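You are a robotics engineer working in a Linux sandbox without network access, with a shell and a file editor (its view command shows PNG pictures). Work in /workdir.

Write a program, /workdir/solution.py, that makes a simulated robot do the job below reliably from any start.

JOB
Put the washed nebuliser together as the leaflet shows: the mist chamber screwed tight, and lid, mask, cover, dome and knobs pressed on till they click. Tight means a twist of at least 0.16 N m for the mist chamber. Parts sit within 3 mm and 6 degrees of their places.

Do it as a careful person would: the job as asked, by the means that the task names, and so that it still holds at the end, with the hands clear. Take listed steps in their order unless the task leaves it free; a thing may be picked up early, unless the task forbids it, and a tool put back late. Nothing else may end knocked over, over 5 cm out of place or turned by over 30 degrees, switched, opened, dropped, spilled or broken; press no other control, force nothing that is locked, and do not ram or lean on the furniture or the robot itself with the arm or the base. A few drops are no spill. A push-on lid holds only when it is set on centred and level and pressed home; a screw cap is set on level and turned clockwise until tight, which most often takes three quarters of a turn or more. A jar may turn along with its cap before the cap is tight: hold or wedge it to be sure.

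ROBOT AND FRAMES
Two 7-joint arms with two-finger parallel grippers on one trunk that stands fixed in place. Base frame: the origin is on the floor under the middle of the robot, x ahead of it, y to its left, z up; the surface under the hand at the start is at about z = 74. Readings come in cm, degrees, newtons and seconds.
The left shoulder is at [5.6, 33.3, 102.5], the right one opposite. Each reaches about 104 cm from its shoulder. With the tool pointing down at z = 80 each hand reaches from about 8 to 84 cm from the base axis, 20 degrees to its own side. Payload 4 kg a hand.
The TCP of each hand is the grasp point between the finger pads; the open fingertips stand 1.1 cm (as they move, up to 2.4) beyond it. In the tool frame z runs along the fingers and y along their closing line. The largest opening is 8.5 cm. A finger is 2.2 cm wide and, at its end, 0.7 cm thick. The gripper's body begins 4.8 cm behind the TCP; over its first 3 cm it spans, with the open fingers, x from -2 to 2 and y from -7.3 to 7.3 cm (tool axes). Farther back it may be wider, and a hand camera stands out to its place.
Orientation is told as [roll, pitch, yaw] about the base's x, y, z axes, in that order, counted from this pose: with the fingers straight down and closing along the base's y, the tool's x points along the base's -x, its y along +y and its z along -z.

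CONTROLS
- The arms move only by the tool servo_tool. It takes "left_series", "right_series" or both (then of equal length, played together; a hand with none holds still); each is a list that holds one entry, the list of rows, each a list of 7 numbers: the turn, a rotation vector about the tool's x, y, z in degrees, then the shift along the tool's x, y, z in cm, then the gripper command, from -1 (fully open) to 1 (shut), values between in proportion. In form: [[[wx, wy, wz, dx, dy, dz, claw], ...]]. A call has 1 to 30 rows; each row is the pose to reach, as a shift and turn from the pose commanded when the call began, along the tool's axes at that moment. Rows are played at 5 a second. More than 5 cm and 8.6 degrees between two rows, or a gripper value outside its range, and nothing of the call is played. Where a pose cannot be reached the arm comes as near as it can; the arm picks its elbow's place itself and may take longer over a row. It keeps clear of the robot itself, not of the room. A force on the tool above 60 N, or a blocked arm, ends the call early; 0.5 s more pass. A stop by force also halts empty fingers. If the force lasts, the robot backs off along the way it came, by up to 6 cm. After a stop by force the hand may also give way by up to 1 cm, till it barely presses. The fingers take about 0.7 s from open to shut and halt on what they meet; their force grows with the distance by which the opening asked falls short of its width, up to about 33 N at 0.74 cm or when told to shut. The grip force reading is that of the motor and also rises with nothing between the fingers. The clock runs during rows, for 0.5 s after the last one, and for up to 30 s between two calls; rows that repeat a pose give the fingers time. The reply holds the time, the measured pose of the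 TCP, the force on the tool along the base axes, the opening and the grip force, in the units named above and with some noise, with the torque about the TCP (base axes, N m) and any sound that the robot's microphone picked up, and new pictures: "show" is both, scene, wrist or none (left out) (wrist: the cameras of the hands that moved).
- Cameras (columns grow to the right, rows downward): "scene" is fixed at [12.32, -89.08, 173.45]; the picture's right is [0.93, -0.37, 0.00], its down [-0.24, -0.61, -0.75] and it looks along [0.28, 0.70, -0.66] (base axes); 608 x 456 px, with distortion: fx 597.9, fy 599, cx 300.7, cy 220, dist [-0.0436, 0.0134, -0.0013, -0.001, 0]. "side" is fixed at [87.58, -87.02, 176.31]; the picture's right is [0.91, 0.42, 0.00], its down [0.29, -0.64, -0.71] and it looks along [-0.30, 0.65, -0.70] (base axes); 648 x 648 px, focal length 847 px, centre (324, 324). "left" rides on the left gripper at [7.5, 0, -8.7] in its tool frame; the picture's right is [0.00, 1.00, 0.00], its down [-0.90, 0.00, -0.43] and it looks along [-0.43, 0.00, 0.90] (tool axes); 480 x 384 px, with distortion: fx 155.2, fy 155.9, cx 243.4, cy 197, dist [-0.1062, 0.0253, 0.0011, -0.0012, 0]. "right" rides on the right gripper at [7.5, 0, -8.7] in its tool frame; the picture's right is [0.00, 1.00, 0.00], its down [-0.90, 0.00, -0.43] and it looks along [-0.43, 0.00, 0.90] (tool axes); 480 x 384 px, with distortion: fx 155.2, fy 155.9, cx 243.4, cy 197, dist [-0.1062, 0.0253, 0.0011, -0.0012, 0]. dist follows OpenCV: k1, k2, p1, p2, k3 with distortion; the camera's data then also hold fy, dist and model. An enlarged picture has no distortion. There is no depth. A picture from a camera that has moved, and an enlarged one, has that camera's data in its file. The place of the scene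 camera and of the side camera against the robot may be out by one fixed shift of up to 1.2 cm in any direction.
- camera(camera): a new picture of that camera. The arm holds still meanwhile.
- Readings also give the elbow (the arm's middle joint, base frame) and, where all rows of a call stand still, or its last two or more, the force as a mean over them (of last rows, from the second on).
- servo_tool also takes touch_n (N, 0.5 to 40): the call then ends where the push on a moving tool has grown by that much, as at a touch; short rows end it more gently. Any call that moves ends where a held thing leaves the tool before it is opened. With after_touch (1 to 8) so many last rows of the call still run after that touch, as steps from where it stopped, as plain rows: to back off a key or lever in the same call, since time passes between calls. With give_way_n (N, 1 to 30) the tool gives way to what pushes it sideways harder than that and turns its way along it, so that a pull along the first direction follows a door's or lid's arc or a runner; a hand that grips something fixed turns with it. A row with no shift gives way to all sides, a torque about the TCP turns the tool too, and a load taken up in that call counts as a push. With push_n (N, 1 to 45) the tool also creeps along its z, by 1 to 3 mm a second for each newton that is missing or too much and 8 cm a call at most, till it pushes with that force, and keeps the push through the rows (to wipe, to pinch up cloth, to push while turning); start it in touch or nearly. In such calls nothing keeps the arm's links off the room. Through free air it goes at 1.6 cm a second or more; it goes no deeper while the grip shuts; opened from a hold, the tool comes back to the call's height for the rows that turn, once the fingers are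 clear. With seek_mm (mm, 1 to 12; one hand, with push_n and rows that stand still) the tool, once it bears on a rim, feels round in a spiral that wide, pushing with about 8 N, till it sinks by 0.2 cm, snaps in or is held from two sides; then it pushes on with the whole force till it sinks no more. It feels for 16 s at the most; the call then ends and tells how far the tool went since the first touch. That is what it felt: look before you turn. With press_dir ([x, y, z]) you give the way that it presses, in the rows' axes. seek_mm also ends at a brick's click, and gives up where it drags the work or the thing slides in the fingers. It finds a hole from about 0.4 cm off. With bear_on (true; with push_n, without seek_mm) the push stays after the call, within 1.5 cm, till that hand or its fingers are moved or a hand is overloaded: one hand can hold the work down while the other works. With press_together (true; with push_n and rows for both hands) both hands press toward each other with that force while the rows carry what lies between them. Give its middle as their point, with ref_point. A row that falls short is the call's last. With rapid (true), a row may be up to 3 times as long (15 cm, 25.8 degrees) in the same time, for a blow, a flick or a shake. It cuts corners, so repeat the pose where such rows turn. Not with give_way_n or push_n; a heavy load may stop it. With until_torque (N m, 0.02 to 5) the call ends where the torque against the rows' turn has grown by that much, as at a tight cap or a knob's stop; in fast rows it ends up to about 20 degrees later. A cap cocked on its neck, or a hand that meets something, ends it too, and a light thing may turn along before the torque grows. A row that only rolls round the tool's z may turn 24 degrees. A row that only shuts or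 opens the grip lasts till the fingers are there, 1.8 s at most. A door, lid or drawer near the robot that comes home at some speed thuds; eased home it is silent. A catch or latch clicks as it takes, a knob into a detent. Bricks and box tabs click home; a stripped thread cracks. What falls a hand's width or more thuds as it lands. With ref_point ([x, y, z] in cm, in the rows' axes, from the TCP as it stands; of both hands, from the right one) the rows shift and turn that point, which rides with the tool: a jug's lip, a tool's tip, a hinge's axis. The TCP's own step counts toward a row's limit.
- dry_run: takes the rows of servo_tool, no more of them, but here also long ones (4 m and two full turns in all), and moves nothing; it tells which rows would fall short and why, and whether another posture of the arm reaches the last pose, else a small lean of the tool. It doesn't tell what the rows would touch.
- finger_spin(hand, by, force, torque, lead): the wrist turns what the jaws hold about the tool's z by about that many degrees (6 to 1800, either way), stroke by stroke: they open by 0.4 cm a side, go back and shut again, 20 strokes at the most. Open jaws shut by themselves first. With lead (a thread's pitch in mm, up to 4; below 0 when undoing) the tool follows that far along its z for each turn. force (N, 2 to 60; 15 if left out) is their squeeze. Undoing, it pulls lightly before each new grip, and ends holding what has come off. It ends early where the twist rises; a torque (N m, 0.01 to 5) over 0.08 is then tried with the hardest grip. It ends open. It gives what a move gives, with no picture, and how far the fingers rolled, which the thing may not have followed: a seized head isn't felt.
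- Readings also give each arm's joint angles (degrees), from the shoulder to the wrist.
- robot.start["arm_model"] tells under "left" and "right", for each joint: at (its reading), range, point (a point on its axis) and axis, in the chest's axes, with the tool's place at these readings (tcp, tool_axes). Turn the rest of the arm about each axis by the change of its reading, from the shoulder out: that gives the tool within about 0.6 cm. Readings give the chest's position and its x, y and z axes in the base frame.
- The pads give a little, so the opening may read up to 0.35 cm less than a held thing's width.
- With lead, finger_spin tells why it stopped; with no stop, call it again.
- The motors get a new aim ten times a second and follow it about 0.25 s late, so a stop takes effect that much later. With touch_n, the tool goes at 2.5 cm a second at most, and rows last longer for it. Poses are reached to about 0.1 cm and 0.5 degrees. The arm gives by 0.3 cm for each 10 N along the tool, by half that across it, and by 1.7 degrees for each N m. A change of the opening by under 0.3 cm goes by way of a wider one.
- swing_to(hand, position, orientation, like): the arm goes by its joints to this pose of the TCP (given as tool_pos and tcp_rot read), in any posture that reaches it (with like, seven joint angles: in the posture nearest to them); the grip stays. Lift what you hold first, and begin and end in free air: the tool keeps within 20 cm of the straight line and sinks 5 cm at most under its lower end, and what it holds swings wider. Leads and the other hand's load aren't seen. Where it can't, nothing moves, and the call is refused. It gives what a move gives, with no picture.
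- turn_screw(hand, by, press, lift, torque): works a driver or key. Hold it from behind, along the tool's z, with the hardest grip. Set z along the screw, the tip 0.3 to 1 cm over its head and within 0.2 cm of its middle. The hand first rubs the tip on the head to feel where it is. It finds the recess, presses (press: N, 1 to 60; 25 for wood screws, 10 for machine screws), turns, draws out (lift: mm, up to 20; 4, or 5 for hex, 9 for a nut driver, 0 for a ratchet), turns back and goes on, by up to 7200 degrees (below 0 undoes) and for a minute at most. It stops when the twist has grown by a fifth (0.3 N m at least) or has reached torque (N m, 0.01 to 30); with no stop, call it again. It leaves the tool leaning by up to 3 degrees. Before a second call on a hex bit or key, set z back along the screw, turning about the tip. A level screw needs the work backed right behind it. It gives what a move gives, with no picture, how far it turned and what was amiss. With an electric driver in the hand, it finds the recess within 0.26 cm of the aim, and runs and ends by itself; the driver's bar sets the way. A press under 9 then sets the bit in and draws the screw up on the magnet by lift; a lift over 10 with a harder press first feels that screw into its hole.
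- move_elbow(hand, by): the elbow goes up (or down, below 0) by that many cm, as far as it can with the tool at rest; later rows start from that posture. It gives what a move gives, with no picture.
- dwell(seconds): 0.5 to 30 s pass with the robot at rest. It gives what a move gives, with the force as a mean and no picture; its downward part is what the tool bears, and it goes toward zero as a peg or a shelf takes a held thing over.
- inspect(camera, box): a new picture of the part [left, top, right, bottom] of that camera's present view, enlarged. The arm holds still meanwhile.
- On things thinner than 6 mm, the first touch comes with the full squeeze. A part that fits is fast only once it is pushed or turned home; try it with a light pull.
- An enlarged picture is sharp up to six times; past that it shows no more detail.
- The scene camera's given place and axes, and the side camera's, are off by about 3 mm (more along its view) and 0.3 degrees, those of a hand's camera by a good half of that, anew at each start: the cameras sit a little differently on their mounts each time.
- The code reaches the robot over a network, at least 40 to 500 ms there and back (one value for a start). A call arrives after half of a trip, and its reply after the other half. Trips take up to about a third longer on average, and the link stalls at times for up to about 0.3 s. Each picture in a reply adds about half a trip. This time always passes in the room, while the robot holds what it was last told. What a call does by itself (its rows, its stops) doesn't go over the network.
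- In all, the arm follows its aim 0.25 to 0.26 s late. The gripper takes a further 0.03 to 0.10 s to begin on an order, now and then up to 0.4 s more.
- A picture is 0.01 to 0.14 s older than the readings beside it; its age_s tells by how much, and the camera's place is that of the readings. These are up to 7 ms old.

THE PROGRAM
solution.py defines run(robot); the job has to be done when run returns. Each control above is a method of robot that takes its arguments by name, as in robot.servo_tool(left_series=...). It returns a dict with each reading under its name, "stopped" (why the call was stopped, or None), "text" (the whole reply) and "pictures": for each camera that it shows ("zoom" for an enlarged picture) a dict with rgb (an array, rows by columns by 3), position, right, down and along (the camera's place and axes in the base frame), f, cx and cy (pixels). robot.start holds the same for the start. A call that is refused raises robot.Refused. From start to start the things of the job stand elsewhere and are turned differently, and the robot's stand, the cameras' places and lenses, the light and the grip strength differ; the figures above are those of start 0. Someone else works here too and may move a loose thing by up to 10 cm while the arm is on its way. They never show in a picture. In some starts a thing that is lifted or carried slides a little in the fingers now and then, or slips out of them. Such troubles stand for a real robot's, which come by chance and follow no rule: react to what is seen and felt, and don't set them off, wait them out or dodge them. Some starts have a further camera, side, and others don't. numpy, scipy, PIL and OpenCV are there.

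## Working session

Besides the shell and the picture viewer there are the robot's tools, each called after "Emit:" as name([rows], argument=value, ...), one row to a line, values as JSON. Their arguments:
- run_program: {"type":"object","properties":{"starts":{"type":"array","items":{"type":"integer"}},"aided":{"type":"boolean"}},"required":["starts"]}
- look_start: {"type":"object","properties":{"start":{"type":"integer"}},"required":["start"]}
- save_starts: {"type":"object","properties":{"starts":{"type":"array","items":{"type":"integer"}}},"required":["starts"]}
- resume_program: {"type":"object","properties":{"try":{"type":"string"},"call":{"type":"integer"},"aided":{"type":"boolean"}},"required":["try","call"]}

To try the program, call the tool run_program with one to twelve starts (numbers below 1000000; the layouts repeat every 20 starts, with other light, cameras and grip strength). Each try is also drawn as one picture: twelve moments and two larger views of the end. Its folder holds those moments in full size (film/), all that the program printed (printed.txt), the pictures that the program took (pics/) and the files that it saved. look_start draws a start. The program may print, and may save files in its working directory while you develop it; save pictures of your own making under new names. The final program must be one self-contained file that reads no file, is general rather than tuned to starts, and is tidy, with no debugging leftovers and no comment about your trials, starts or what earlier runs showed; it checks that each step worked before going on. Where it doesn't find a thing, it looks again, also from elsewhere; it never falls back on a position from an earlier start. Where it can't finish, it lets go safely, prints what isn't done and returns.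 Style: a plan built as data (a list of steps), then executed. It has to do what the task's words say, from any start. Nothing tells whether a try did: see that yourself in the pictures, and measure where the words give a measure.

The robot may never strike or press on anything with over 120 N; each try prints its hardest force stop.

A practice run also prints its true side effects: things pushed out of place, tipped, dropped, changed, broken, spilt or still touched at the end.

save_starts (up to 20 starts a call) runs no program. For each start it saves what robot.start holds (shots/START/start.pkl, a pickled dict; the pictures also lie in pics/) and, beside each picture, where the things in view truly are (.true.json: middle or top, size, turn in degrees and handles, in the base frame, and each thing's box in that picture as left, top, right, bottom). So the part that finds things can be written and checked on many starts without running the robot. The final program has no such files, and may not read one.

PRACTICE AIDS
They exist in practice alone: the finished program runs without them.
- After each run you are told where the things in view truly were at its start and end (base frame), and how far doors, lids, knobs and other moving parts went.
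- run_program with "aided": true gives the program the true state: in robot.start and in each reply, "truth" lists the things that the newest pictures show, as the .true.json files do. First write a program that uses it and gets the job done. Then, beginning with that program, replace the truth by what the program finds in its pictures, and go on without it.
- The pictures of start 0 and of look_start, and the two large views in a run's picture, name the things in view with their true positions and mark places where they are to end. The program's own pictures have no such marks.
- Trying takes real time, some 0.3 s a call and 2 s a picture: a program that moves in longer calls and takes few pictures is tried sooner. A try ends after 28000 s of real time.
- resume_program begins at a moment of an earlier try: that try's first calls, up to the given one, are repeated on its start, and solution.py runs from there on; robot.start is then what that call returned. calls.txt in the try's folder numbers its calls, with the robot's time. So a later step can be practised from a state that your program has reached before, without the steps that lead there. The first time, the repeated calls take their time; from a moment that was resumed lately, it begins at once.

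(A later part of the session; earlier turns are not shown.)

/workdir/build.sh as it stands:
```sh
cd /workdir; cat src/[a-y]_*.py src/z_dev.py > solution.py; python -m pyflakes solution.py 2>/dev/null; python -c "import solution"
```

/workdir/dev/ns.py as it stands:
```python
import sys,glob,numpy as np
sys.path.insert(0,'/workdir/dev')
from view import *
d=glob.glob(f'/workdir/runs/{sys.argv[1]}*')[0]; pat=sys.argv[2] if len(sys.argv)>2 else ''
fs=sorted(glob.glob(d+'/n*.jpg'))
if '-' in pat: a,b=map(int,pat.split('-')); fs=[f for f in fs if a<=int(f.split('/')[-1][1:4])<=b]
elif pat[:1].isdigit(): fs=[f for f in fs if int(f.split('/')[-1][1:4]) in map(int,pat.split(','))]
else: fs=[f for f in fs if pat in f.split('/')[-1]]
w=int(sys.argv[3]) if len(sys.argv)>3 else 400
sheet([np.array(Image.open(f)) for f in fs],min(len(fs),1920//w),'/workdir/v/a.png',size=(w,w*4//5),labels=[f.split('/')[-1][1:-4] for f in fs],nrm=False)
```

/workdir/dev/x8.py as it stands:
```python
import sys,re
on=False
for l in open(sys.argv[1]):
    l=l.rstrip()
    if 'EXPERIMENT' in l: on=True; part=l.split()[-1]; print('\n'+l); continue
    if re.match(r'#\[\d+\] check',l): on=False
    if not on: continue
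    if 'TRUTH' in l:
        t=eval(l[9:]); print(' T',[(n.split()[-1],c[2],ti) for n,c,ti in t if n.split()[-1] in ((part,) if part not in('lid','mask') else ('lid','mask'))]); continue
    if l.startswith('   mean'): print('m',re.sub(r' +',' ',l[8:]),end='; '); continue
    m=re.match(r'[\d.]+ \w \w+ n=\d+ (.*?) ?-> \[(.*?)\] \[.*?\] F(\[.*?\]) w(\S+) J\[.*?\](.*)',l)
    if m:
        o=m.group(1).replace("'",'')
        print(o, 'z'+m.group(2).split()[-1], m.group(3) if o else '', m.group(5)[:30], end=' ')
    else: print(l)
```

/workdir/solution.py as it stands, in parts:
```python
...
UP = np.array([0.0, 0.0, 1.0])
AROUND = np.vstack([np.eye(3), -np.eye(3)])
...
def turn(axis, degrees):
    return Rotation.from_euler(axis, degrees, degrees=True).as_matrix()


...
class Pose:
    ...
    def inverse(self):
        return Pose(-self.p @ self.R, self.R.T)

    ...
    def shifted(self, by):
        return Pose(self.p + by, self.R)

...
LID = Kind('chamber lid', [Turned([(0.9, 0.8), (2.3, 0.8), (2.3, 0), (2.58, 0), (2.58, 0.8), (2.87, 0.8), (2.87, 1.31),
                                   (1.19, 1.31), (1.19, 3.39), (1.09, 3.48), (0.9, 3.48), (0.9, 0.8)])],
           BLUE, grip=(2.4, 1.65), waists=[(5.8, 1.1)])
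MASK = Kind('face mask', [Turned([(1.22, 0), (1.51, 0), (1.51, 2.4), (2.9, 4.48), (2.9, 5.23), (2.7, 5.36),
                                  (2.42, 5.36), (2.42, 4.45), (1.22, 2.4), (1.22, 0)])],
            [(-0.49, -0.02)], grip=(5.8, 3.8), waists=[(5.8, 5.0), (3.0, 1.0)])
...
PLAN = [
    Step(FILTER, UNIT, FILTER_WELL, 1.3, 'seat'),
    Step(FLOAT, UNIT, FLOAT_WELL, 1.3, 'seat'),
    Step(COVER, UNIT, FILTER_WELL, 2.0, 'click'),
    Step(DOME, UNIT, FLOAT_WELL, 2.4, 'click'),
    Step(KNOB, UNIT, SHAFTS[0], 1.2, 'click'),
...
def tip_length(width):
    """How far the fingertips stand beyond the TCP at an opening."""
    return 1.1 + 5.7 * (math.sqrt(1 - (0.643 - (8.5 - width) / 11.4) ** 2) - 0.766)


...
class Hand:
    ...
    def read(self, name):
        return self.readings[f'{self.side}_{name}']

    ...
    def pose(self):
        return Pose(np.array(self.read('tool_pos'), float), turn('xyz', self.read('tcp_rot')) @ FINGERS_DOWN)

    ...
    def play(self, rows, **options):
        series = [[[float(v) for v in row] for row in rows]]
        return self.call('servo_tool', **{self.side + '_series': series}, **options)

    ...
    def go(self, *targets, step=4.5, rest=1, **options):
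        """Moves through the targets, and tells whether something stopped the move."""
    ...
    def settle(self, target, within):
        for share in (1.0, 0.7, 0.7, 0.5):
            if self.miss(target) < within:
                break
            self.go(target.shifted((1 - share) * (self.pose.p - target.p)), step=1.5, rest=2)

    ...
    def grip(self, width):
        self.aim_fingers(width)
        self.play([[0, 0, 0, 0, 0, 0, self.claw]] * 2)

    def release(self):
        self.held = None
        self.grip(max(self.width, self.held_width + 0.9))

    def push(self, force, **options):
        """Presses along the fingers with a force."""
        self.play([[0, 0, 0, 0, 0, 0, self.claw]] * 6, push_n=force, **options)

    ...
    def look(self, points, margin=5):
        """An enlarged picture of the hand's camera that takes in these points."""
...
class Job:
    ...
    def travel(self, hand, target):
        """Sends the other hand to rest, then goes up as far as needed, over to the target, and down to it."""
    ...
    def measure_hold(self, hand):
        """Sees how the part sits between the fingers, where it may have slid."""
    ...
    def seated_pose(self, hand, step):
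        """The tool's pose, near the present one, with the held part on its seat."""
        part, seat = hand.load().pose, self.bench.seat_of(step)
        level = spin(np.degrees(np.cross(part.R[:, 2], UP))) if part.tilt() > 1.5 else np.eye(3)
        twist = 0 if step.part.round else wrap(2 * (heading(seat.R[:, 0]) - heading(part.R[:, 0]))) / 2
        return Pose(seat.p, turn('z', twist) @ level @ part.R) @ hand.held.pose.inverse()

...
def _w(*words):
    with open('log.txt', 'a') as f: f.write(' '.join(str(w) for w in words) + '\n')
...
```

```bash
cd /workdir; grep -E "^(#|!!)" runs/027_start64/log.txt | cut -c1-200 | head -50; grep -E "examine" runs/027_start64/log.txt | cut -c1-200 | uniq -f1 | head -30
```

```text
#    mount 3 [ 0.15  0.   -0.47 -0.22  0.07  0.21]
#[1] unit 0.65 [3.47 5.12 0.  ]
#    mount 3 [-0.14  0.06 -0.35 -0.26  0.1  -0.04]
#    survey lid 0.70 chamber 0.62 mask 0.62
#[2] pick mist chamber left 0.9 [0.12 0.01 0.  ] 1.8 2.0
#[3] grip 0.74 [ 0.   -0.11 -0.  ]
#[4] hold mist chamber (0.85, array([ 0.11,  0.02, -0.08]), 0.6) (0.85, array([ 0.09,  0.02, -0.09]), 0.6) 
#[5] base 0.85 [0.02 0.08 0.  ]
#    touch 3 [0.01 0.03 0.43]
#    spin 501.0 the twist at the wrist rose to the torque asked for [0.05 0.01 0.08]
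#[6] check 0.89 [-0.01 -0.05 -0.06] 0.2
!! chamber lid: no hand can get at it
#[7] unit 0.76 [-0.03  0.01  0.  ]
!! chamber lid: no hand can get at it
#[8] unit 0.76 [-0.03  0.03  0.  ]
#[9] search chamber lid [] [array([ 67.61, -12.16,  76.12]), array([ 35.06, -27.34,  76.12])]
#[10] examine chamber lid 0.21 0.42 [ 67.61 -12.16  76.12] [ 65.89 -13.01  77.67] 50
#[11] examine chamber lid 0.21 0.42 [ 67.61 -12.16  76.12] [ 65.89 -13.01  77.67] 50
#[12] examine chamber lid 0.21 0.42 [ 67.61 -12.16  76.12] [ 65.89 -13.01  77.67] 50
#[13] examine chamber lid 0.1 0.34 [ 35.06 -27.34  76.12] [ 35.58 -25.18  76.54] 88
#[14] examine chamber lid 0.1 0.34 [ 35.06 -27.34  76.12] [ 35.58 -25.18  76.54] 88
#[15] examine chamber lid 0.1 0.34 [ 35.06 -27.34  76.12] [ 35.58 -25.18  76.54] 88
#[16] search chamber lid [] [array([ 67.7 , -12.13,  76.12])]
#[17] search chamber lid [] [array([ 37.82, -12.14,  76.12]), array([ 36.32, -10.35,  76.12]), array([ 39.44, -14.05,  76.12])]
#[18] examine chamber lid 0.21 0.51 [ 37.82 -12.14  76.12] [ 37.5  -12.09  76.63] 72
#[19] examine chamber lid 0.21 0.51 [ 37.82 -12.14  76.12] [ 37.5  -12.09  76.63] 72
#[20] examine chamber lid 0.21 0.51 [ 37.82 -12.14  76.12] [ 37.5  -12.09  76.63] 72
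#[21] examine chamber lid 0.21 0.56 [ 36.32 -10.35  76.12] [ 38.35 -12.53  76.86] 75
#[22] examine chamber lid 0.21 0.56 [ 36.32 -10.35  76.12] [ 38.35 -12.53  76.86] 75
#[23] examine chamber lid 0.21 0.56 [ 36.32 -10.35  76.12] [ 38.35 -12.53  76.86] 75
#[24] examine chamber lid 0.23 0.54 [ 39.44 -14.05  76.12] [ 37.6  -12.07  76.56] 75
#[25] examine chamber lid 0.23 0.54 [ 39.44 -14.05  76.12] [ 37.6  -12.07  76.56] 75
#[26] examine chamber lid 0.23 0.54 [ 39.44 -14.05  76.12] [ 37.6  -12.07  76.56] 75
#[27] search chamber lid [] [array([ 67.51, -12.1 ,  76.12]), array([ 36.83, -15.09,  76.12]), array([34.41, -2.37, 76.12])]
#[28] examine chamber lid 0.2 0.56 [ 36.83 -15.09  76.12] [ 37.72 -11.88  76.93] 73
#[29] examine chamber lid 0.2 0.56 [ 36.83 -15.09  76.12] [ 37.72 -11.88  76.93] 73
#[30] examine chamber lid 0.2 0.56 [ 36.83 -15.09  76.12] [ 37.72 -11.88  76.93] 73
#[31] examine chamber lid 0.11 0.2 [34.41 -2.37 76.12] [34.81 -2.44 76.92] 44
#[32] examine chamber lid 0.11 0.2 [34.41 -2.37 76.12] [34.81 -2.44 76.92] 44
#[33] examine chamber lid 0.11 0.2 [34.41 -2.37 76.12] [34.81 -2.44 76.92] 44
#[34] search chamber lid [] [array([ 67.04, -12.23,  76.12]), array([ 37.14, -12.46,  76.12]), array([34.4 , -2.54, 76.12])]
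#[35] search chamber lid [] [array([ 35.17, -25.71,  76.12])]
#[36] search chamber lid [] []
#[37] search chamber lid [] [array([34.35, -2.04, 76.12])]
#[38] search chamber lid [] [array([ 35.18, -25.71,  76.12])]
#[39] search chamber lid [] [array([ 37.44, -11.88,  76.12]), array([ 39.44, -13.97,  76.12]), array([35.85, -9.79, 76.12])]
#[40] search chamber lid [] [array([ 67.99, -13.2 ,  76.12]), array([ 38.19, -15.18,  76.12]), array([34.21, -2.38, 76.12])]
#[41] search chamber lid [] [array([78.82, 20.69, 76.12]), array([83.7 , 15.6 , 76.12])]
#[42] search chamber lid [] [array([ 35.13, -25.8 ,  76.12])]
#[43] search chamber lid [] []
#[10] examine chamber lid 0.21 0.42 [ 67.61 -12.16  76.12] [ 65.89 -13.01  77.67] 50
#[13] examine chamber lid 0.1 0.34 [ 35.06 -27.34  76.12] [ 35.58 -25.18  76.54] 88
#[18] examine chamber lid 0.21 0.51 [ 37.82 -12.14  76.12] [ 37.5  -12.09  76.63] 72
#[21] examine chamber lid 0.21 0.56 [ 36.32 -10.35  76.12] [ 38.35 -12.53  76.86] 75
#[24] examine chamber lid 0.23 0.54 [ 39.44 -14.05  76.12] [ 37.6  -12.07  76.56] 75
#[28] examine chamber lid 0.2 0.56 [ 36.83 -15.09  76.12] [ 37.72 -11.88  76.93] 73
#[31] examine chamber lid 0.11 0.2 [34.41 -2.37 76.12] [34.81 -2.44 76.92] 44
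#[56] examine chamber lid 0.17 0.38 [ 67.66 -12.08  76.12] [ 65.42 -13.18  77.54] 75
#[59] examine chamber lid 0.07 0.35 [ 35.5  -26.93  76.12] [ 35.56 -25.58  76.68] 88
#[64] examine chamber lid 0.25 0.61 [ 37.89 -12.17  76.12] [ 38.42 -12.58  76.68] 87
#[67] examine chamber lid 0.2 0.56 [ 36.39 -10.37  76.12] [ 38.36 -12.5   76.87] 74
#[70] examine chamber lid 0.22 0.52 [ 39.5  -14.1   76.12] [ 37.59 -12.17  77.08] 73
#[74] examine chamber lid 0.3 0.39 [ 36.87 -15.25  76.12] [ 38.41 -12.37  76.5 ] 94
#[77] examine chamber lid 0.11 0.2 [34.32 -2.34 76.12] [34.84 -2.38 77.  ] 43
#[102] examine chamber lid 0.19 0.42 [ 67.59 -12.11  76.12] [ 65.62 -13.16  77.21] 75
#[105] examine chamber lid 0.09 0.35 [ 35.04 -27.13  76.12] [ 35.55 -25.25  76.54] 85
#[110] examine chamber lid 0.24 0.55 [ 37.98 -12.33  76.12] [ 37.61 -11.86  76.74] 77
#[113] examine chamber lid 0.2 0.56 [ 36.49 -10.54  76.12] [ 38.3  -12.5   76.92] 75
#[116] examine chamber lid 0.21 0.55 [ 39.59 -14.24  76.12] [ 37.66 -11.85  76.78] 74
#[120] examine chamber lid 0.27 0.66 [ 37.08 -15.44  76.12] [ 38.09 -11.62  77.41] 72
#[124] examine chamber lid 0.11 0.2 [34.39 -2.54 76.12] [34.8  -2.4  76.91] 44
```

```bash
cd /workdir; python dev/ns.py 027_start64 9-12 480; grep -B5 "^#\[10\]" runs/027_start64/log.txt | cut -c1-200
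```

```text
219.2 r servo n=12  -> [67.58, -19.7, 101.06] [0.0, 0.0, -90.1] F[-0.3, -0.2, -0.5] w8.48 J[11, 49, -2, 38, 2, 93, 77]
#[9] search chamber lid [] [array([ 67.61, -12.16,  76.12]), array([ 35.06, -27.34,  76.12])]
221.1 r servo n=5  -> [64.87, -11.54, 91.13] [0.0, -0.1, -90.0] F[-1.0, 0.1, 0.2] w8.48 J[19, 50, -3, 54, 2, 76, 69]
222.9 r servo n=5  -> [59.57, -22.49, 90.98] [0.1, 0.0, -90.1] F[-0.3, 0.4, -0.6] w8.48 J[10, 39, -2, 77, 2, 64, 78]
225.5 r servo n=9  -> [35.19, -34.92, 91.27] [0.1, 0.0, -90.1] F[0.4, -0.5, 0.1] w8.48 J[-7, 9, -3, 125, 1, 46, 93]
#[10] examine chamber lid 0.21 0.42 [ 67.61 -12.16  76.12] [ 65.89 -13.01  77.67] 50
```

View /workdir/v/a.png

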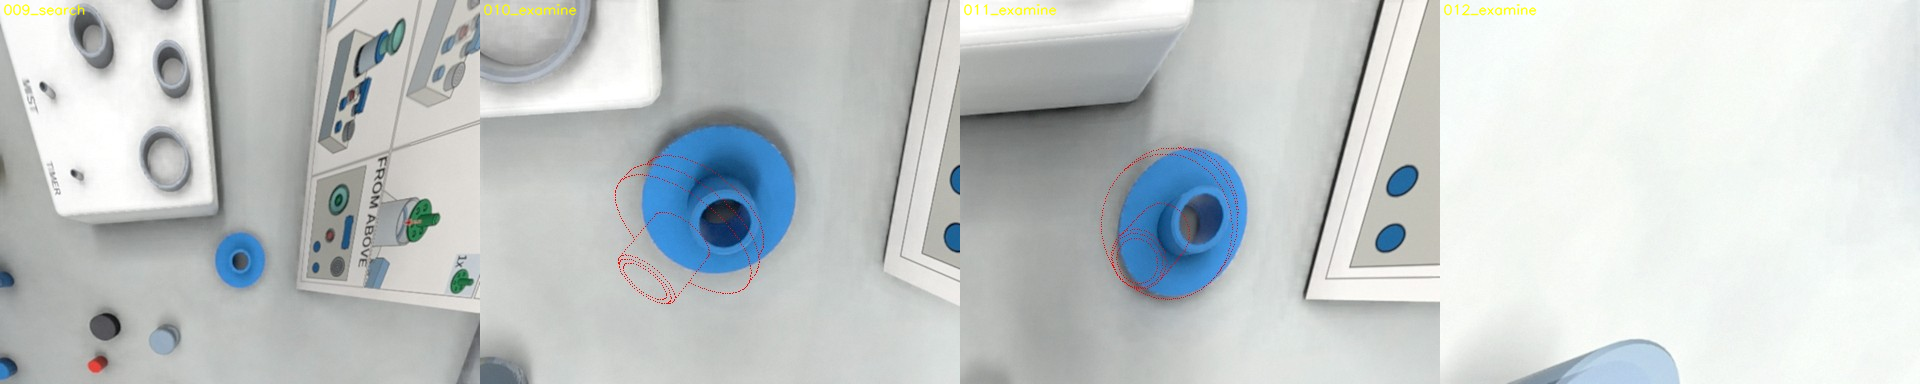

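```bash
cd /workdir; cat > dev/t10.py <<'E'

_P = PLAN[:]
_survey = Job.survey
def survey(self):
    _survey(self); PLAN[:] = [_P[i] for i in (9, 11, 12)]
Job.survey = survey
_click = Job.click
def _tz(hand):
    hand.look(hand.pose.p + 8 * AROUND)
    t = _T.get('truth') or []
    _w('!! TRUTH', [(a['name'], a.get('centre'), a['tilt']) for a in t if any(k in a['name'] for k in ('lid', 'mask')) and a['centre'][2] > 80])
def click(self, hand):
    held = hand.held
    _click(self, hand); _T['at'] = hand.pose
    if held.kind is LID:
        hand.grip(0); hand.go(hand.pose.shifted(0.75 * UP), step=0.1); hand.go(hand.pose.shifted(-0.45 * UP), step=0.1, touch_n=1); hand.release(); _tz(hand)
Job.click = click
def press_over(self):
    hand = self.active; lid = self.bench.mounted[PLAN[1]]
    for tips in (1.05, 0.85):
        _w('!! EXPERIMENT face mask'); _tz(hand)
        at = Pose(lid.pose.p + UP * (tips + 0.1 + tip_length(5.75)), _T['at'].R)
        hand.grip(7.2); self.travel(hand, at.shifted(7 * UP)); hand.go(at, step=1.0, touch_n=4); hand.settle(at, .06)
        hand.heard = ''; hand.grip(0); _tz(hand)
        for f in (8, 14, 18, 22):
            hand.push(f)
            if hand.heard: break
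        hand.push(2); _tz(hand); hand.grip(7.2); _tz(hand); hand.go(hand.pose.shifted(8 * UP), step=1.5); _tz(hand)
        if hand.heard: break
    hand.grip(7); self.travel(hand, _T['at'].shifted(4 * UP)); hand.go(_T['at'].shifted(0.1 * UP), step=1.0); hand.settle(_T['at'].shifted(.1 * UP), .06)
    hand.heard = ''; hand.grip(0); _tz(hand); z = hand.pose.p[2]
    for k in range(14):
        hand.play([[0, 0, 0, 0, 0, -0.06, 1]] * 3); _w('   mean', hand.read('mean force'))
        if 'pop' in hand.heard or hand.pose.p[2] > z + .3: break
    _tz(hand)
    hand.push(5); _tz(hand); hand.push(9); hand.push(2); _tz(hand); hand.grip(7); hand.go(hand.pose.shifted(5 * UP))
Job.press_over = press_over
E
sh build.sh; cat dev/t10.py >> solution.py; python -c "import solution"
```

```text
(no output)
```

Emit:
run_program(starts=[64,58], aided=true)

```text
start 64: the program ran to its end; ended at 293 s after 158 calls; force stops 0; side effects: none; picture: runs/028_start64/film.png
truly, at the start (base frame, cm): nebuliser unit middle [54.0, -2.0, 78.6], turned -90.0 degrees; tank seal middle [48.4, 31.3, 74.7], turned 180.0 degrees; solution cup middle [40.8, -2.8, 75.8], turned 39.0 degrees; splash guard middle [66.3, 27.4, 75.6], turned 46.0 degrees; air duct middle [37.6, -12.5, 76.0], turned 133.0 degrees; air filter middle [50.5, -19.8, 75.0], turned -161.0 degrees; water float middle [48.5, -24.8, 75.2], turned -149.0 degrees; mist chamber middle [67.7, 17.7, 77.7], turned -127.0 degrees; chamber lid middle [67.7, -12.3, 75.7], turned -60.0 degrees; round face mask middle [45.0, 15.5, 76.7], turned 74.0 degrees; filter cover middle [58.0, -32.6, 75.2], turned -28.0 degrees; float dome middle [58.1, -21.2, 75.7], turned -55.0 degrees; control knob middle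 [35.2, -25.5, 74.9], turned -11.0 degrees; control knob middle [34.2, -2.4, 74.9], turned -119.0 degrees; battery pack middle [70.0, -52.0, 80.8], turned -90.0 degrees
truly, at the end (base frame, cm): nebuliser unit middle [54.0, -2.0, 78.6], turned -90.0 degrees; tank seal middle [48.4, 31.3, 74.7], turned 180.0 degrees; solution cup middle [40.8, -2.8, 75.8], turned 39.0 degrees; splash guard middle [66.3, 27.4, 75.6], turned 46.0 degrees; air duct middle [37.6, -12.5, 76.0], turned 133.0 degrees; air filter middle [50.5, -19.8, 75.0], turned -161.0 degrees; water float middle [48.5, -24.8, 75.2], turned -149.0 degrees; mist chamber middle [54.8, 4.2, 85.6], turned 87.0 degrees; chamber lid middle [54.8, 4.2, 90.3], turned -60.0 degrees; round face mask middle [54.8, 4.2, 92.6], turned 90.0 degrees; filter cover middle [58.0, -32.6, 75.2], turned -28.0 degrees; float dome middle [58.1, -21.2, 75.7], turned -55.0 degrees; control knob middle [35.2, -25.5, 74.9], turned -11.0 degrees; control knob middle [34.2, -2.4, 74.9], turned -119.0 degrees; thumb nut middle [41.5, 50.0, 74.8], turned 90.0 degrees; thumb nut middle [41.5, 56.0, 74.8], turned 90.0 degrees
[17] Not done: a catch that let go

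start 58: the program ran to its end; ended at 294 s after 168 calls; force stops 0; side effects: none; picture: runs/028_start58/film.png
truly, at the start (base frame, cm): nebuliser unit middle [44.2, 7.1, 78.6], turned -97.0 degrees; tank seal middle [30.5, -1.1, 74.7], turned 24.0 degrees; solution cup middle [58.4, 31.7, 75.8], turned 54.0 degrees; splash guard middle [35.3, 38.8, 75.6], turned 18.0 degrees; air duct middle [41.0, -35.5, 76.0], turned -3.0 degrees; air filter middle [31.6, -9.6, 75.0], turned -94.0 degrees; water float middle [69.3, -29.7, 75.2], turned -33.0 degrees; mist chamber middle [58.1, 20.1, 77.7], turned -23.0 degrees; chamber lid middle [29.6, 17.2, 75.7], turned -123.0 degrees; round face mask middle [30.6, 29.6, 76.7], turned 11.0 degrees; filter cover middle [56.4, -25.3, 75.2], turned -95.0 degrees; float dome middle [32.7, -19.8, 75.7], turned 68.0 degrees; control knob middle [54.8, -8.7, 74.9], turned 69.0 degrees; control knob middle [56.6, 1.0, 74.9], turned -22.0 degrees; clamp bar middle [47.0, 48.5, 74.6], turned -90.0 degrees; thumb nut middle [31.5, 49.0, 74.8], turned 90.0 degrees
truly, at the end (base frame, cm): nebuliser unit middle [44.2, 7.1, 78.6], turned -97.0 degrees; tank seal middle [30.5, -1.1, 74.7], turned 24.0 degrees; solution cup middle [58.4, 31.7, 75.8], turned 54.0 degrees; splash guard middle [35.3, 38.8, 75.6], turned 18.0 degrees; air duct middle [41.0, -35.5, 76.0], turned -3.0 degrees; air filter middle [31.6, -9.6, 75.0], turned -94.0 degrees; water float middle [69.3, -29.7, 75.2], turned -33.0 degrees; mist chamber middle [45.8, 13.2, 85.6], turned 144.0 degrees; chamber lid middle [45.8, 13.2, 90.4], turned -122.0 degrees; round face mask middle [45.8, 13.2, 92.7], turned -2.0 degrees; filter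 cover middle [56.4, -25.3, 75.2], turned -95.0 degrees; float dome middle [32.7, -19.8, 75.7], turned 68.0 degrees; control knob middle [54.8, -8.7, 74.9], turned 69.0 degrees; control knob middle [56.6, 1.0, 74.9], turned -22.0 degrees; black plug middle [44.6, -51.0, 74.7], turned -90.0 degrees; thumb nut middle [31.5, 49.0, 74.8], turned 90.0 degrees
truly, parts that move: monitor switch turns from -10 (shut) to 10 (open) degrees: -10 at the start, -10 to -10 on the way, -10 at the end
[17] Not done: a catch that let go
```

```bash
cd /workdir; python dev/x8.py runs/028_start64/log.txt | cut -c1-600; python dev/x8.py runs/028_start58/log.txt | cut -c1-600
```

```text
!! EXPERIMENT face mask
 T [('lid', 90.4, 0), ('mask', 92.7, 0)]
 z101.17   {touch_n: 6} z98.71 [0.5, -0.2, -0.7]  {touch_n: 4} z91.68 [-0.2, 0.6, 0.1]   z91.73    z91.75    T [('lid', 90.4, 0), ('mask', 92.6, 0)]
{push_n: 8} z91.74 [-3.0, 0.4, 9.0]  {push_n: 14} z91.63 [-3.7, 0.3, 12.6]  {push_n: 18} z91.63 [-5.3, 1.1, 17.3]  {push_n: 22} z91.63 [-6.9, 2.5, 21.8]  {push_n: 2} z91.66 [-1.6, -1.4, 2.4]   T [('lid', 90.3, 1), ('mask', 92.5, 1)]
 z91.59    T [('lid', 90.3, 0), ('mask', 92.5, 0)]
 z99.63    T [('lid', 90.3, 0), ('mask', 92.5, 0)]

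!! EXPERIMENT face mask
 T [('lid', 90.3, 0), ('mask', 92.5, 0)]
 z99.63   {touch_n: 6} z98.49 [0.2, 0.0, -0.1]  {touch_n: 4} z91.56 [-0.6, 0.7, -0.1]   z91.45    z91.45    z91.52    z91.62   heard: snap  T [('lid', 90.3, 0), ('mask', 92.6, 0)]
{push_n: 8} z91.63 [-1.3, 1.0, 7.8]  {push_n: 2} z91.63 [-0.3, 0.0, 1.5]   T [('lid', 90.3, 0), ('mask', 92.6, 0)]
 z91.52    T [('lid', 90.3, 1), ('mask', 92.6, 1)]
 z99.62    T [('lid', 90.3, 1), ('mask', 92.6, 1)]
 z99.58    z95.66    z95.74    z95.8    T [('lid', 90.3, 0), ('mask', 92.6, 0)]
 z95.8   m [-0.02, -0.12, 0.73];  z95.8   m [0.27, -0.31, -0.28];  z95.8   m [0.36, -0.26, -2.15];  z95.8   m [0.38, -0.23, -5.1];  z95.8   m [-0.04, -0.23, -5.61];  z96.14   heard: pop m [0.02, 0.21, -0.03];  T [('lid', 90.3, 1), ('mask', 92.9, 1)]
{push_n: 5} z95.79 [-1.6, 1.2, 5.0]  heard: snap  T [('lid', 90.3, 1), ('mask', 92.6, 1)]
{push_n: 9} z95.79 [-2.5, 1.0, 7.7]  {push_n: 2} z95.79 [-0.8, 0.1, 2.1]   T [('lid', 90.3, 1), ('mask', 92.6, 1)]
 z95.73    z100.75    z100.99   #[16] unit 0.78 [0.01 0.01 0.  ]

!! EXPERIMENT face mask
 T [('lid', 90.4, 1), ('mask', 92.6, 1)]
 z100.97   {touch_n: 6} z98.69 [0.3, -0.2, 0.6]  {touch_n: 4} z91.59 [-0.2, 1.4, 0.0]   z91.79    z91.76    z91.66    z91.69    z91.75    T [('lid', 90.4, 1), ('mask', 92.6, 1)]
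{push_n: 8} z91.75 [-1.7, 1.6, 7.9]  {push_n: 14} z91.7 [-1.5, 0.5, 13.0]  {push_n: 18} z91.69 [-2.8, 0.9, 17.1]  {push_n: 22} z91.69 [-4.3, 2.2, 21.9]  {push_n: 2} z91.71 [-0.3, 0.0, 2.5]   T [('lid', 90.4, 2), ('mask', 92.6, 2)]
 z91.62    T [('lid', 90.4, 2), ('mask', 92.6, 2)]
 z99.52    T [('lid', 90.4, 2), ('mask', 92.6, 2)]

!! EXPERIMENT face mask
 T [('lid', 90.4, 2), ('mask', 92.6, 2)]
 z99.5   {touch_n: 6} z98.47 [-0.2, -0.1, -0.5]  {touch_n: 4} z91.63 [0.3, 0.2, 0.0]   z91.5    z91.5    z91.7    T [('lid', 90.4, 2), ('mask', 92.6, 2)]
{push_n: 8} z91.7 [-2.7, -0.5, 10.5]  {push_n: 14} z91.69 [-2.8, -0.2, 15.1]  {push_n: 18} z91.68 [-3.3, 0.7, 18.7]  {push_n: 22} z91.67 [-4.1, 0.7, 21.5]  {push_n: 2} z91.7 [-0.1, -2.4, 4.5]   T [('lid', 90.4, 2), ('mask', 92.6, 2)]
 z91.71    T [('lid', 90.4, 2), ('mask', 92.6, 2)]
 z99.57    T [('lid', 90.4, 2), ('mask', 92.6, 2)]
 z99.55    z95.48    z95.53    z95.57    T [('lid', 90.4, 1), ('mask', 92.6, 1)]
 z95.57   m [-1.64, -2.26, 0.16];  z95.86   heard: pop m [-0.72, -1.36, -0.24];  T [('lid', 90.6, 1), ('mask', 92.9, 1)]
{push_n: 5} z95.66 [-1.9, -0.2, 5.7]   T [('lid', 90.4, 2), ('mask', 92.6, 2)]
{push_n: 9} z95.63 [-2.7, -0.7, 7.6]  {push_n: 2} z95.71 [-0.7, 0.1, 2.8]   T [('lid', 90.5, 2), ('mask', 92.7, 2)]
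 z95.5    z100.48    z101.11   #[16] unit 0.78 [ 0.02 -0.02  0.  ]
```

```bash
cd /workdir; cat > dev/t11.py <<'E'

_P = PLAN[:]
_survey = Job.survey
def survey(self):
    _survey(self); PLAN[:] = [_P[i] for i in (9, 11, 12)]
Job.survey = survey
def _tz(hand):
    hand.look(hand.pose.p + 8 * AROUND)
    t = _T.get('truth') or []
    _w('!! TRUTH', [(a['name'], a.get('centre'), a['tilt']) for a in t if any(k in a['name'] for k in ('lid', 'mask')) and a['centre'][2] > 80])
_li = Job.let_in
def let_in(self, hand, goal, step):
    if step.part is MASK and not _T.get('done'):
        _T['done'] = 1; _T['goal'] = goal
        for tilt, dx in ((0, .25), (2.5, 0), (-4, 0), (4, 0.15), (6, 0)):
            _w('!! EXPERIMENT face mask'); _w('!! TILT', tilt, dx)
            foot = Pose((goal @ hand.held.pose).p + 2.0 * UP, goal.R)
            g = (foot @ Pose(np.zeros(3), turn('y', tilt)) @ foot.inverse() @ goal)
            hand.go(g.shifted(3.4 * UP), step=1); hand.go(g.shifted(2.7 * UP), step=.5); hand.settle(g.shifted(2.7 * UP), .06)
            hand.go(g.shifted(1.5 * UP), step=.2, touch_n=7)
            if hand.pose.p[2] > g.p[2] + 1.8: hand.push(9, seek_mm=2)
            hand.go(g.shifted(1.2 * UP + dx * g.R[:, 0]), step=.2, touch_n=12)
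            hand.push(12); hand.push(18); _tz(hand)
            hand.go(hand.pose.shifted(5 * UP), step=1.5); _tz(hand)
            self.travel(hand, goal.shifted(5 * UP))
            try: self.measure_hold(hand)
            except Setback: pass
            goal = self.seated_pose(hand, step)
            if [a for a in _T['truth'] if 'lid' in a['name']][0]['centre'][2] > 90.35: break
    return _li(self, hand, goal, step)
Job.let_in = let_in
Job.press_over = Job.look_over
ATTEMPTS = 2
E
sh build.sh; cat dev/t11.py >> solution.py; python -c "import solution"
```

```text
(no output)
```

Emit:
run_program(starts=[64,58], aided=true)

```text
start 64: the program ran to its end; ended at 327 s after 164 calls; force stops 0; side effects: none; picture: runs/029_start64/film.png
truly, at the start (base frame, cm): nebuliser unit middle [54.0, -2.0, 78.6], turned -90.0 degrees; tank seal middle [48.4, 31.3, 74.7], turned 180.0 degrees; solution cup middle [40.8, -2.8, 75.8], turned 39.0 degrees; splash guard middle [66.3, 27.4, 75.6], turned 46.0 degrees; air duct middle [37.6, -12.5, 76.0], turned 133.0 degrees; air filter middle [50.5, -19.8, 75.0], turned -161.0 degrees; water float middle [48.5, -24.8, 75.2], turned -149.0 degrees; mist chamber middle [67.7, 17.7, 77.7], turned -127.0 degrees; chamber lid middle [67.7, -12.3, 75.7], turned -60.0 degrees; round face mask middle [45.0, 15.5, 76.7], turned 74.0 degrees; filter cover middle [58.0, -32.6, 75.2], turned -28.0 degrees; float dome middle [58.1, -21.2, 75.7], turned -55.0 degrees; control knob middle [35.2, -25.5, 74.9], turned -11.0 degrees; control knob middle [34.2, -2.4, 74.9], turned -119.0 degrees; battery pack middle [70.0, -52.0, 80.8], turned -90.0 degrees
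truly, at the end (base frame, cm): nebuliser unit middle [54.0, -2.0, 78.6], turned -90.0 degrees; tank seal middle [48.4, 31.3, 74.7], turned 180.0 degrees; solution cup middle [40.8, -2.8, 75.8], turned 39.0 degrees; splash guard middle [66.3, 27.4, 75.6], turned 46.0 degrees; air duct middle [37.6, -12.5, 76.0], turned 133.0 degrees; air filter middle [50.5, -19.8, 75.0], turned -161.0 degrees; water float middle [48.5, -24.8, 75.2], turned -149.0 degrees; mist chamber middle [54.8, 4.2, 85.6], turned 88.0 degrees; chamber lid middle [54.6, 19.9, 75.7], turned -46.0 degrees; round face mask middle [54.6, 19.9, 77.9], turned 103.0 degrees; filter cover middle [58.0, -32.6, 75.2], turned -28.0 degrees; float dome middle [58.1, -21.2, 75.7], turned -55.0 degrees; control knob middle [35.2, -25.5, 74.9], turned -11.0 degrees; control knob middle [34.2, -2.4, 74.9], turned -119.0 degrees; thumb nut middle [41.5, 50.0, 74.8], turned 90.0 degrees; thumb nut middle [41.5, 44.0, 74.8], turned 90.0 degrees
[16] face mask: it did not click
[19] face mask: its place is not where it was
[19] Not done: face mask, a catch that let go

start 58: the program ran to its end; ended at 267 s after 147 calls; force stops 0; side effects: none; picture: runs/029_start58/film.png
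truly, at the start (base frame, cm): nebuliser unit middle [44.2, 7.1, 78.6], turned -97.0 degrees; tank seal middle [30.5, -1.1, 74.7], turned 24.0 degrees; solution cup middle [58.4, 31.7, 75.8], turned 54.0 degrees; splash guard middle [35.3, 38.8, 75.6], turned 18.0 degrees; air duct middle [41.0, -35.5, 76.0], turned -3.0 degrees; air filter middle [31.6, -9.6, 75.0], turned -94.0 degrees; water float middle [69.3, -29.7, 75.2], turned -33.0 degrees; mist chamber middle [58.1, 20.1, 77.7], turned -23.0 degrees; chamber lid middle [29.6, 17.2, 75.7], turned -123.0 degrees; round face mask middle [30.6, 29.6, 76.7], turned 11.0 degrees; filter cover middle [56.4, -25.3, 75.2], turned -95.0 degrees; float dome middle [32.7, -19.8, 75.7], turned 68.0 degrees; control knob middle [54.8, -8.7, 74.9], turned 69.0 degrees; control knob middle [56.6, 1.0, 74.9], turned -22.0 degrees; clamp bar middle [47.0, 48.5, 74.6], turned -90.0 degrees; thumb nut middle [31.5, 49.0, 74.8], turned 90.0 degrees
truly, at the end (base frame, cm): nebuliser unit middle [44.2, 7.1, 78.6], turned -97.0 degrees; tank seal middle [30.5, -1.1, 74.7], turned 24.0 degrees; solution cup middle [58.4, 31.7, 75.8], turned 54.0 degrees; splash guard middle [35.3, 38.8, 75.6], turned 18.0 degrees; air duct middle [41.0, -35.5, 76.0], turned -3.0 degrees; air filter middle [31.6, -9.6, 75.0], turned -94.0 degrees; water float middle [69.3, -29.7, 75.2], turned -33.0 degrees; mist chamber middle [45.8, 13.2, 85.6], turned 144.0 degrees; chamber lid middle [45.8, 13.2, 90.4], turned -125.0 degrees; round face mask middle [45.8, 13.2, 92.7], turned -1.0 degrees; filter cover middle [56.4, -25.3, 75.2], turned -95.0 degrees; float dome middle [32.7, -19.8, 75.7], turned 68.0 degrees; control knob middle [54.8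, -8.7, 74.9], turned 69.0 degrees; control knob middle [56.6, 1.0, 74.9], turned -22.0 degrees; thumb nut middle [31.5, 49.0, 74.8], turned 90.0 degrees; black plug middle [44.6, -51.0, 74.7], turned -90.0 degrees
[22] Not done: a catch that let go
```

```bash
cd /workdir; for s in 64 58; do python dev/x8.py runs/029_start$s/log.txt | cut -c1-520; done
```

```text
!! EXPERIMENT face mask
!! TILT 0 0.25
 z99.09    z98.37    z98.36    z98.31    z98.3    z98.28   {touch_n: 7} z97.13 [0.1, 0.3, 0.0]  {touch_n: 12} z96.79 [-1.8, -0.7, 0.5]  {push_n: 12} z95.66 [-5.8, 1.6, 11.4]  heard: snap {push_n: 18} z95.64 [-7.1, 1.9, 18.5]   T [('lid', 90.3, 0), ('mask', 92.5, 2)]
 z99.51   heard: pop  T [('lid', 90.3, 0), ('mask', 96.4, 3)]
{touch_n: 6} z100.59 [-0.4, -0.5, 0.1]  #[15] hold face mask (0.65, array([ 0.06,  0.02, -0.02]), 0.6) (0.75, array([-0.22,  0.02,  0.07]), 2.9)

!! EXPERIMENT face mask
!! TILT 2.5 0
 z98.97    z98.38    z98.22    z98.24    z98.36    z98.32   {touch_n: 7} z97.11 [-0.9, 0.1, -0.5]  {touch_n: 12} z96.72 [-0.1, -2.2, -1.2]  {push_n: 12} z95.62 [-2.1, -1.6, 12.1]  heard: snap {push_n: 18} z95.61 [-3.0, -0.4, 16.8]   T [('lid', 90.3, 0), ('mask', 92.5, 0)]
 z99.33   heard: pop  T [('lid', 94.0, 0), ('mask', 96.2, 0)]
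{touch_n: 6} z100.62 [-0.3, 0.6, 0.0]  #[16] hold face mask (0.75, array([-0.01, -0.02, -0.07]), 0.8) (0.76, array([-0.25, -0.04, -0.01]), 2.5)
 z99.0    z98.23   {touch_n: 3} z96.22 [0.7, -0.1, 0.3]  stopped in row 13 (left hand) #    touch 3 [-0.01 -0.02  0.69]
 z96.3   {touch_n: 7} z96.18 [0.2, -0.9, 1.1]  stopped in row 6 (left hand): #    touch 7 [ 0.04 -0.07  0.65]
{push_n: 9, seek_mm: 2} z95.71 [-7.1, 0.4, 9.4]  the left tool went since the  #    seek [ 0.36 -0.19  0.18]
{push_n: 12} z95.71 [-6.2, 0.3, 11.4]  #    press 12 [ 0.36 -0.23  0.18] snappopsnappop
{push_n: 20} z95.68 [-8.8, 2.1, 19.6]  #    press 20 [ 0.33 -0.22  0.15] snappopsnappop
{push_n: 26} z95.33 [-9.7, 0.1, 23.3]  #    press 26 [ 0.35 -0.24 -0.2 ] snappopsnappop
{push_n: 2} z95.44 [-3.9, -2.0, 2.2]   z95.44    z95.96    z96.0   {push_n: 12} z95.88 [-0.1, -1.7, 11.9]  #    press 12 [ 0.66 -0.11  0.35] snappopsnappop
{push_n: 20} z95.68 [-2.4, -0.8, 18.7]  #    press 20 [ 0.59 -0.28  0.15] snappopsnappop
{push_n: 26} z95.25 [-4.8, -2.9, 22.5]  #    press 26 [ 0.55 -0.37 -0.28] snappopsnappop
{push_n: 2} z95.25 [-0.1, -4.0, 2.5]   z95.25    z95.92    z95.95   {push_n: 12} z95.89 [-2.4, -1.4, 12.2]  #    press 12 [0.48 0.03 0.36] snappopsnappop
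{push_n: 20} z95.68 [-3.2, -2.7, 20.2]  #    press 20 [ 0.44 -0.16  0.15] snappopsnappop
{push_n: 26} z95.34 [-3.3, -4.3, 23.9]  #    press 26 [ 0.4  -0.3  -0.19] snappopsnappop
{push_n: 2} z95.4 [-1.1, -6.3, 1.4]   z95.39    z95.86    z95.89   !! face mask: it did not click
 z100.97    z100.99   #[17] unit 0.74 [0.08 0.02 0.  ]
 z100.6   #[18] hold face mask (0.56, array([-0.05,  0.04, -0.02]), 0.2) (0.6, array([-0.33,  0.02,  0.22]), 0.8)
#[19] base 0.4 [-0.08 -0.05  0.  ]
!! face mask: its place is not where it was
 z104.58    z88.0   {touch_n: 6} z82.17 [0.0, -0.1, -0.3]  {touch_n: 4} z81.22 [0.0, -0.3, 0.4]  stopped in row 4 (left hand): {touch_n: 4} z81.19 [-0.6, 0.4, 0.1]  stopped in row 2 (left hand): #    down [54.95 19.96 78.15] 0 75.47 2.0
 z81.19    z89.0    z104.14   !! Not done: face mask, a catch that let go

!! EXPERIMENT face mask
!! TILT 0 0.25
 z98.7    z98.2    z98.16   {touch_n: 7} z97.03 [-0.4, 0.0, -0.5]  {touch_n: 12} z96.67 [-0.9, -0.1, -0.1]  {push_n: 12} z95.59 [-5.8, 2.1, 11.7]  heard: snap {push_n: 18} z95.0 [-3.2, 1.3, 14.7]   T [('lid', 90.3, 0), ('mask', 92.5, 1)]
 z99.21   heard: pop  T [('lid', 90.3, 0), ('mask', 96.7, 1)]
{touch_n: 6} z100.45 [0.2, 0.3, 0.0]  #[15] hold face mask (0.38, array([-0.  , -0.02,  0.37]), 0.4) (0.76, array([-0.37,  0.01, -0.57]), 1.4) SLID

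!! EXPERIMENT face mask
!! TILT 2.5 0
 z98.46    z97.64   {touch_n: 7} z96.43 [-1.1, -0.3, 0.5]  {touch_n: 12} z96.17 [-0.2, 1.1, 0.1]  {push_n: 12} z94.97 [-3.2, 4.0, 12.3]  heard: snap {push_n: 18} z94.52 [-1.9, 3.1, 14.0]   T [('lid', 90.3, 0), ('mask', 92.5, 0)]
 z98.76   heard: pop  T [('lid', 90.3, 0), ('mask', 96.8, 0)]
{touch_n: 6} z99.87 [0.5, -0.4, -0.3]  #[16] hold face mask (0.45, array([ 0.01,  0.  , -0.14]), 1.7) (0.77, array([-0.23, -0.  , -0.5 ]), 3.2) SLID

!! EXPERIMENT face mask
!! TILT -4 0
 z97.83    z97.13   {touch_n: 7} z96.04 [-0.4, 0.2, -0.3]  {touch_n: 12} z95.56 [1.4, -1.0, 0.3]  {push_n: 12} z94.46 [-2.6, 1.2, 10.7]  heard: snap {push_n: 18} z93.93 [-2.3, 2.0, 13.6]   T [('lid', 90.3, 0), ('mask', 92.5, 0)]
 z98.19   heard: pop, pop  T [('lid', 90.4, 0), ('mask', 96.8, 0)]
{touch_n: 6} z99.31 [-0.4, 0.9, -1.0]  #[17] hold face mask (0.48, array([-0.2 ,  0.01, -0.03]), 0.2) (0.78, array([ 0.09,  0.01, -0.53]), 3.6) SLID
 z97.34    z96.6    z96.6   {touch_n: 3} z96.09 [-0.1, 0.8, -0.3]  heard: snap stopped in row 5  #    touch 3 [ 0.07 -0.11  2.2 ]
 z96.24   {touch_n: 7} z94.05 [-0.4, -0.3, -0.1]  heard: snap stopped in row 19 #    touch 7 [-0.06  0.    0.16]
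{push_n: 12} z94.04 [-2.8, 0.8, 10.8]  #    press 12 [-0.04  0.    0.15] snappopsnappopsnappop, popsnapsnap
{push_n: 2} z94.04 [-0.7, -1.1, 0.4]   z94.05    z99.61   
```

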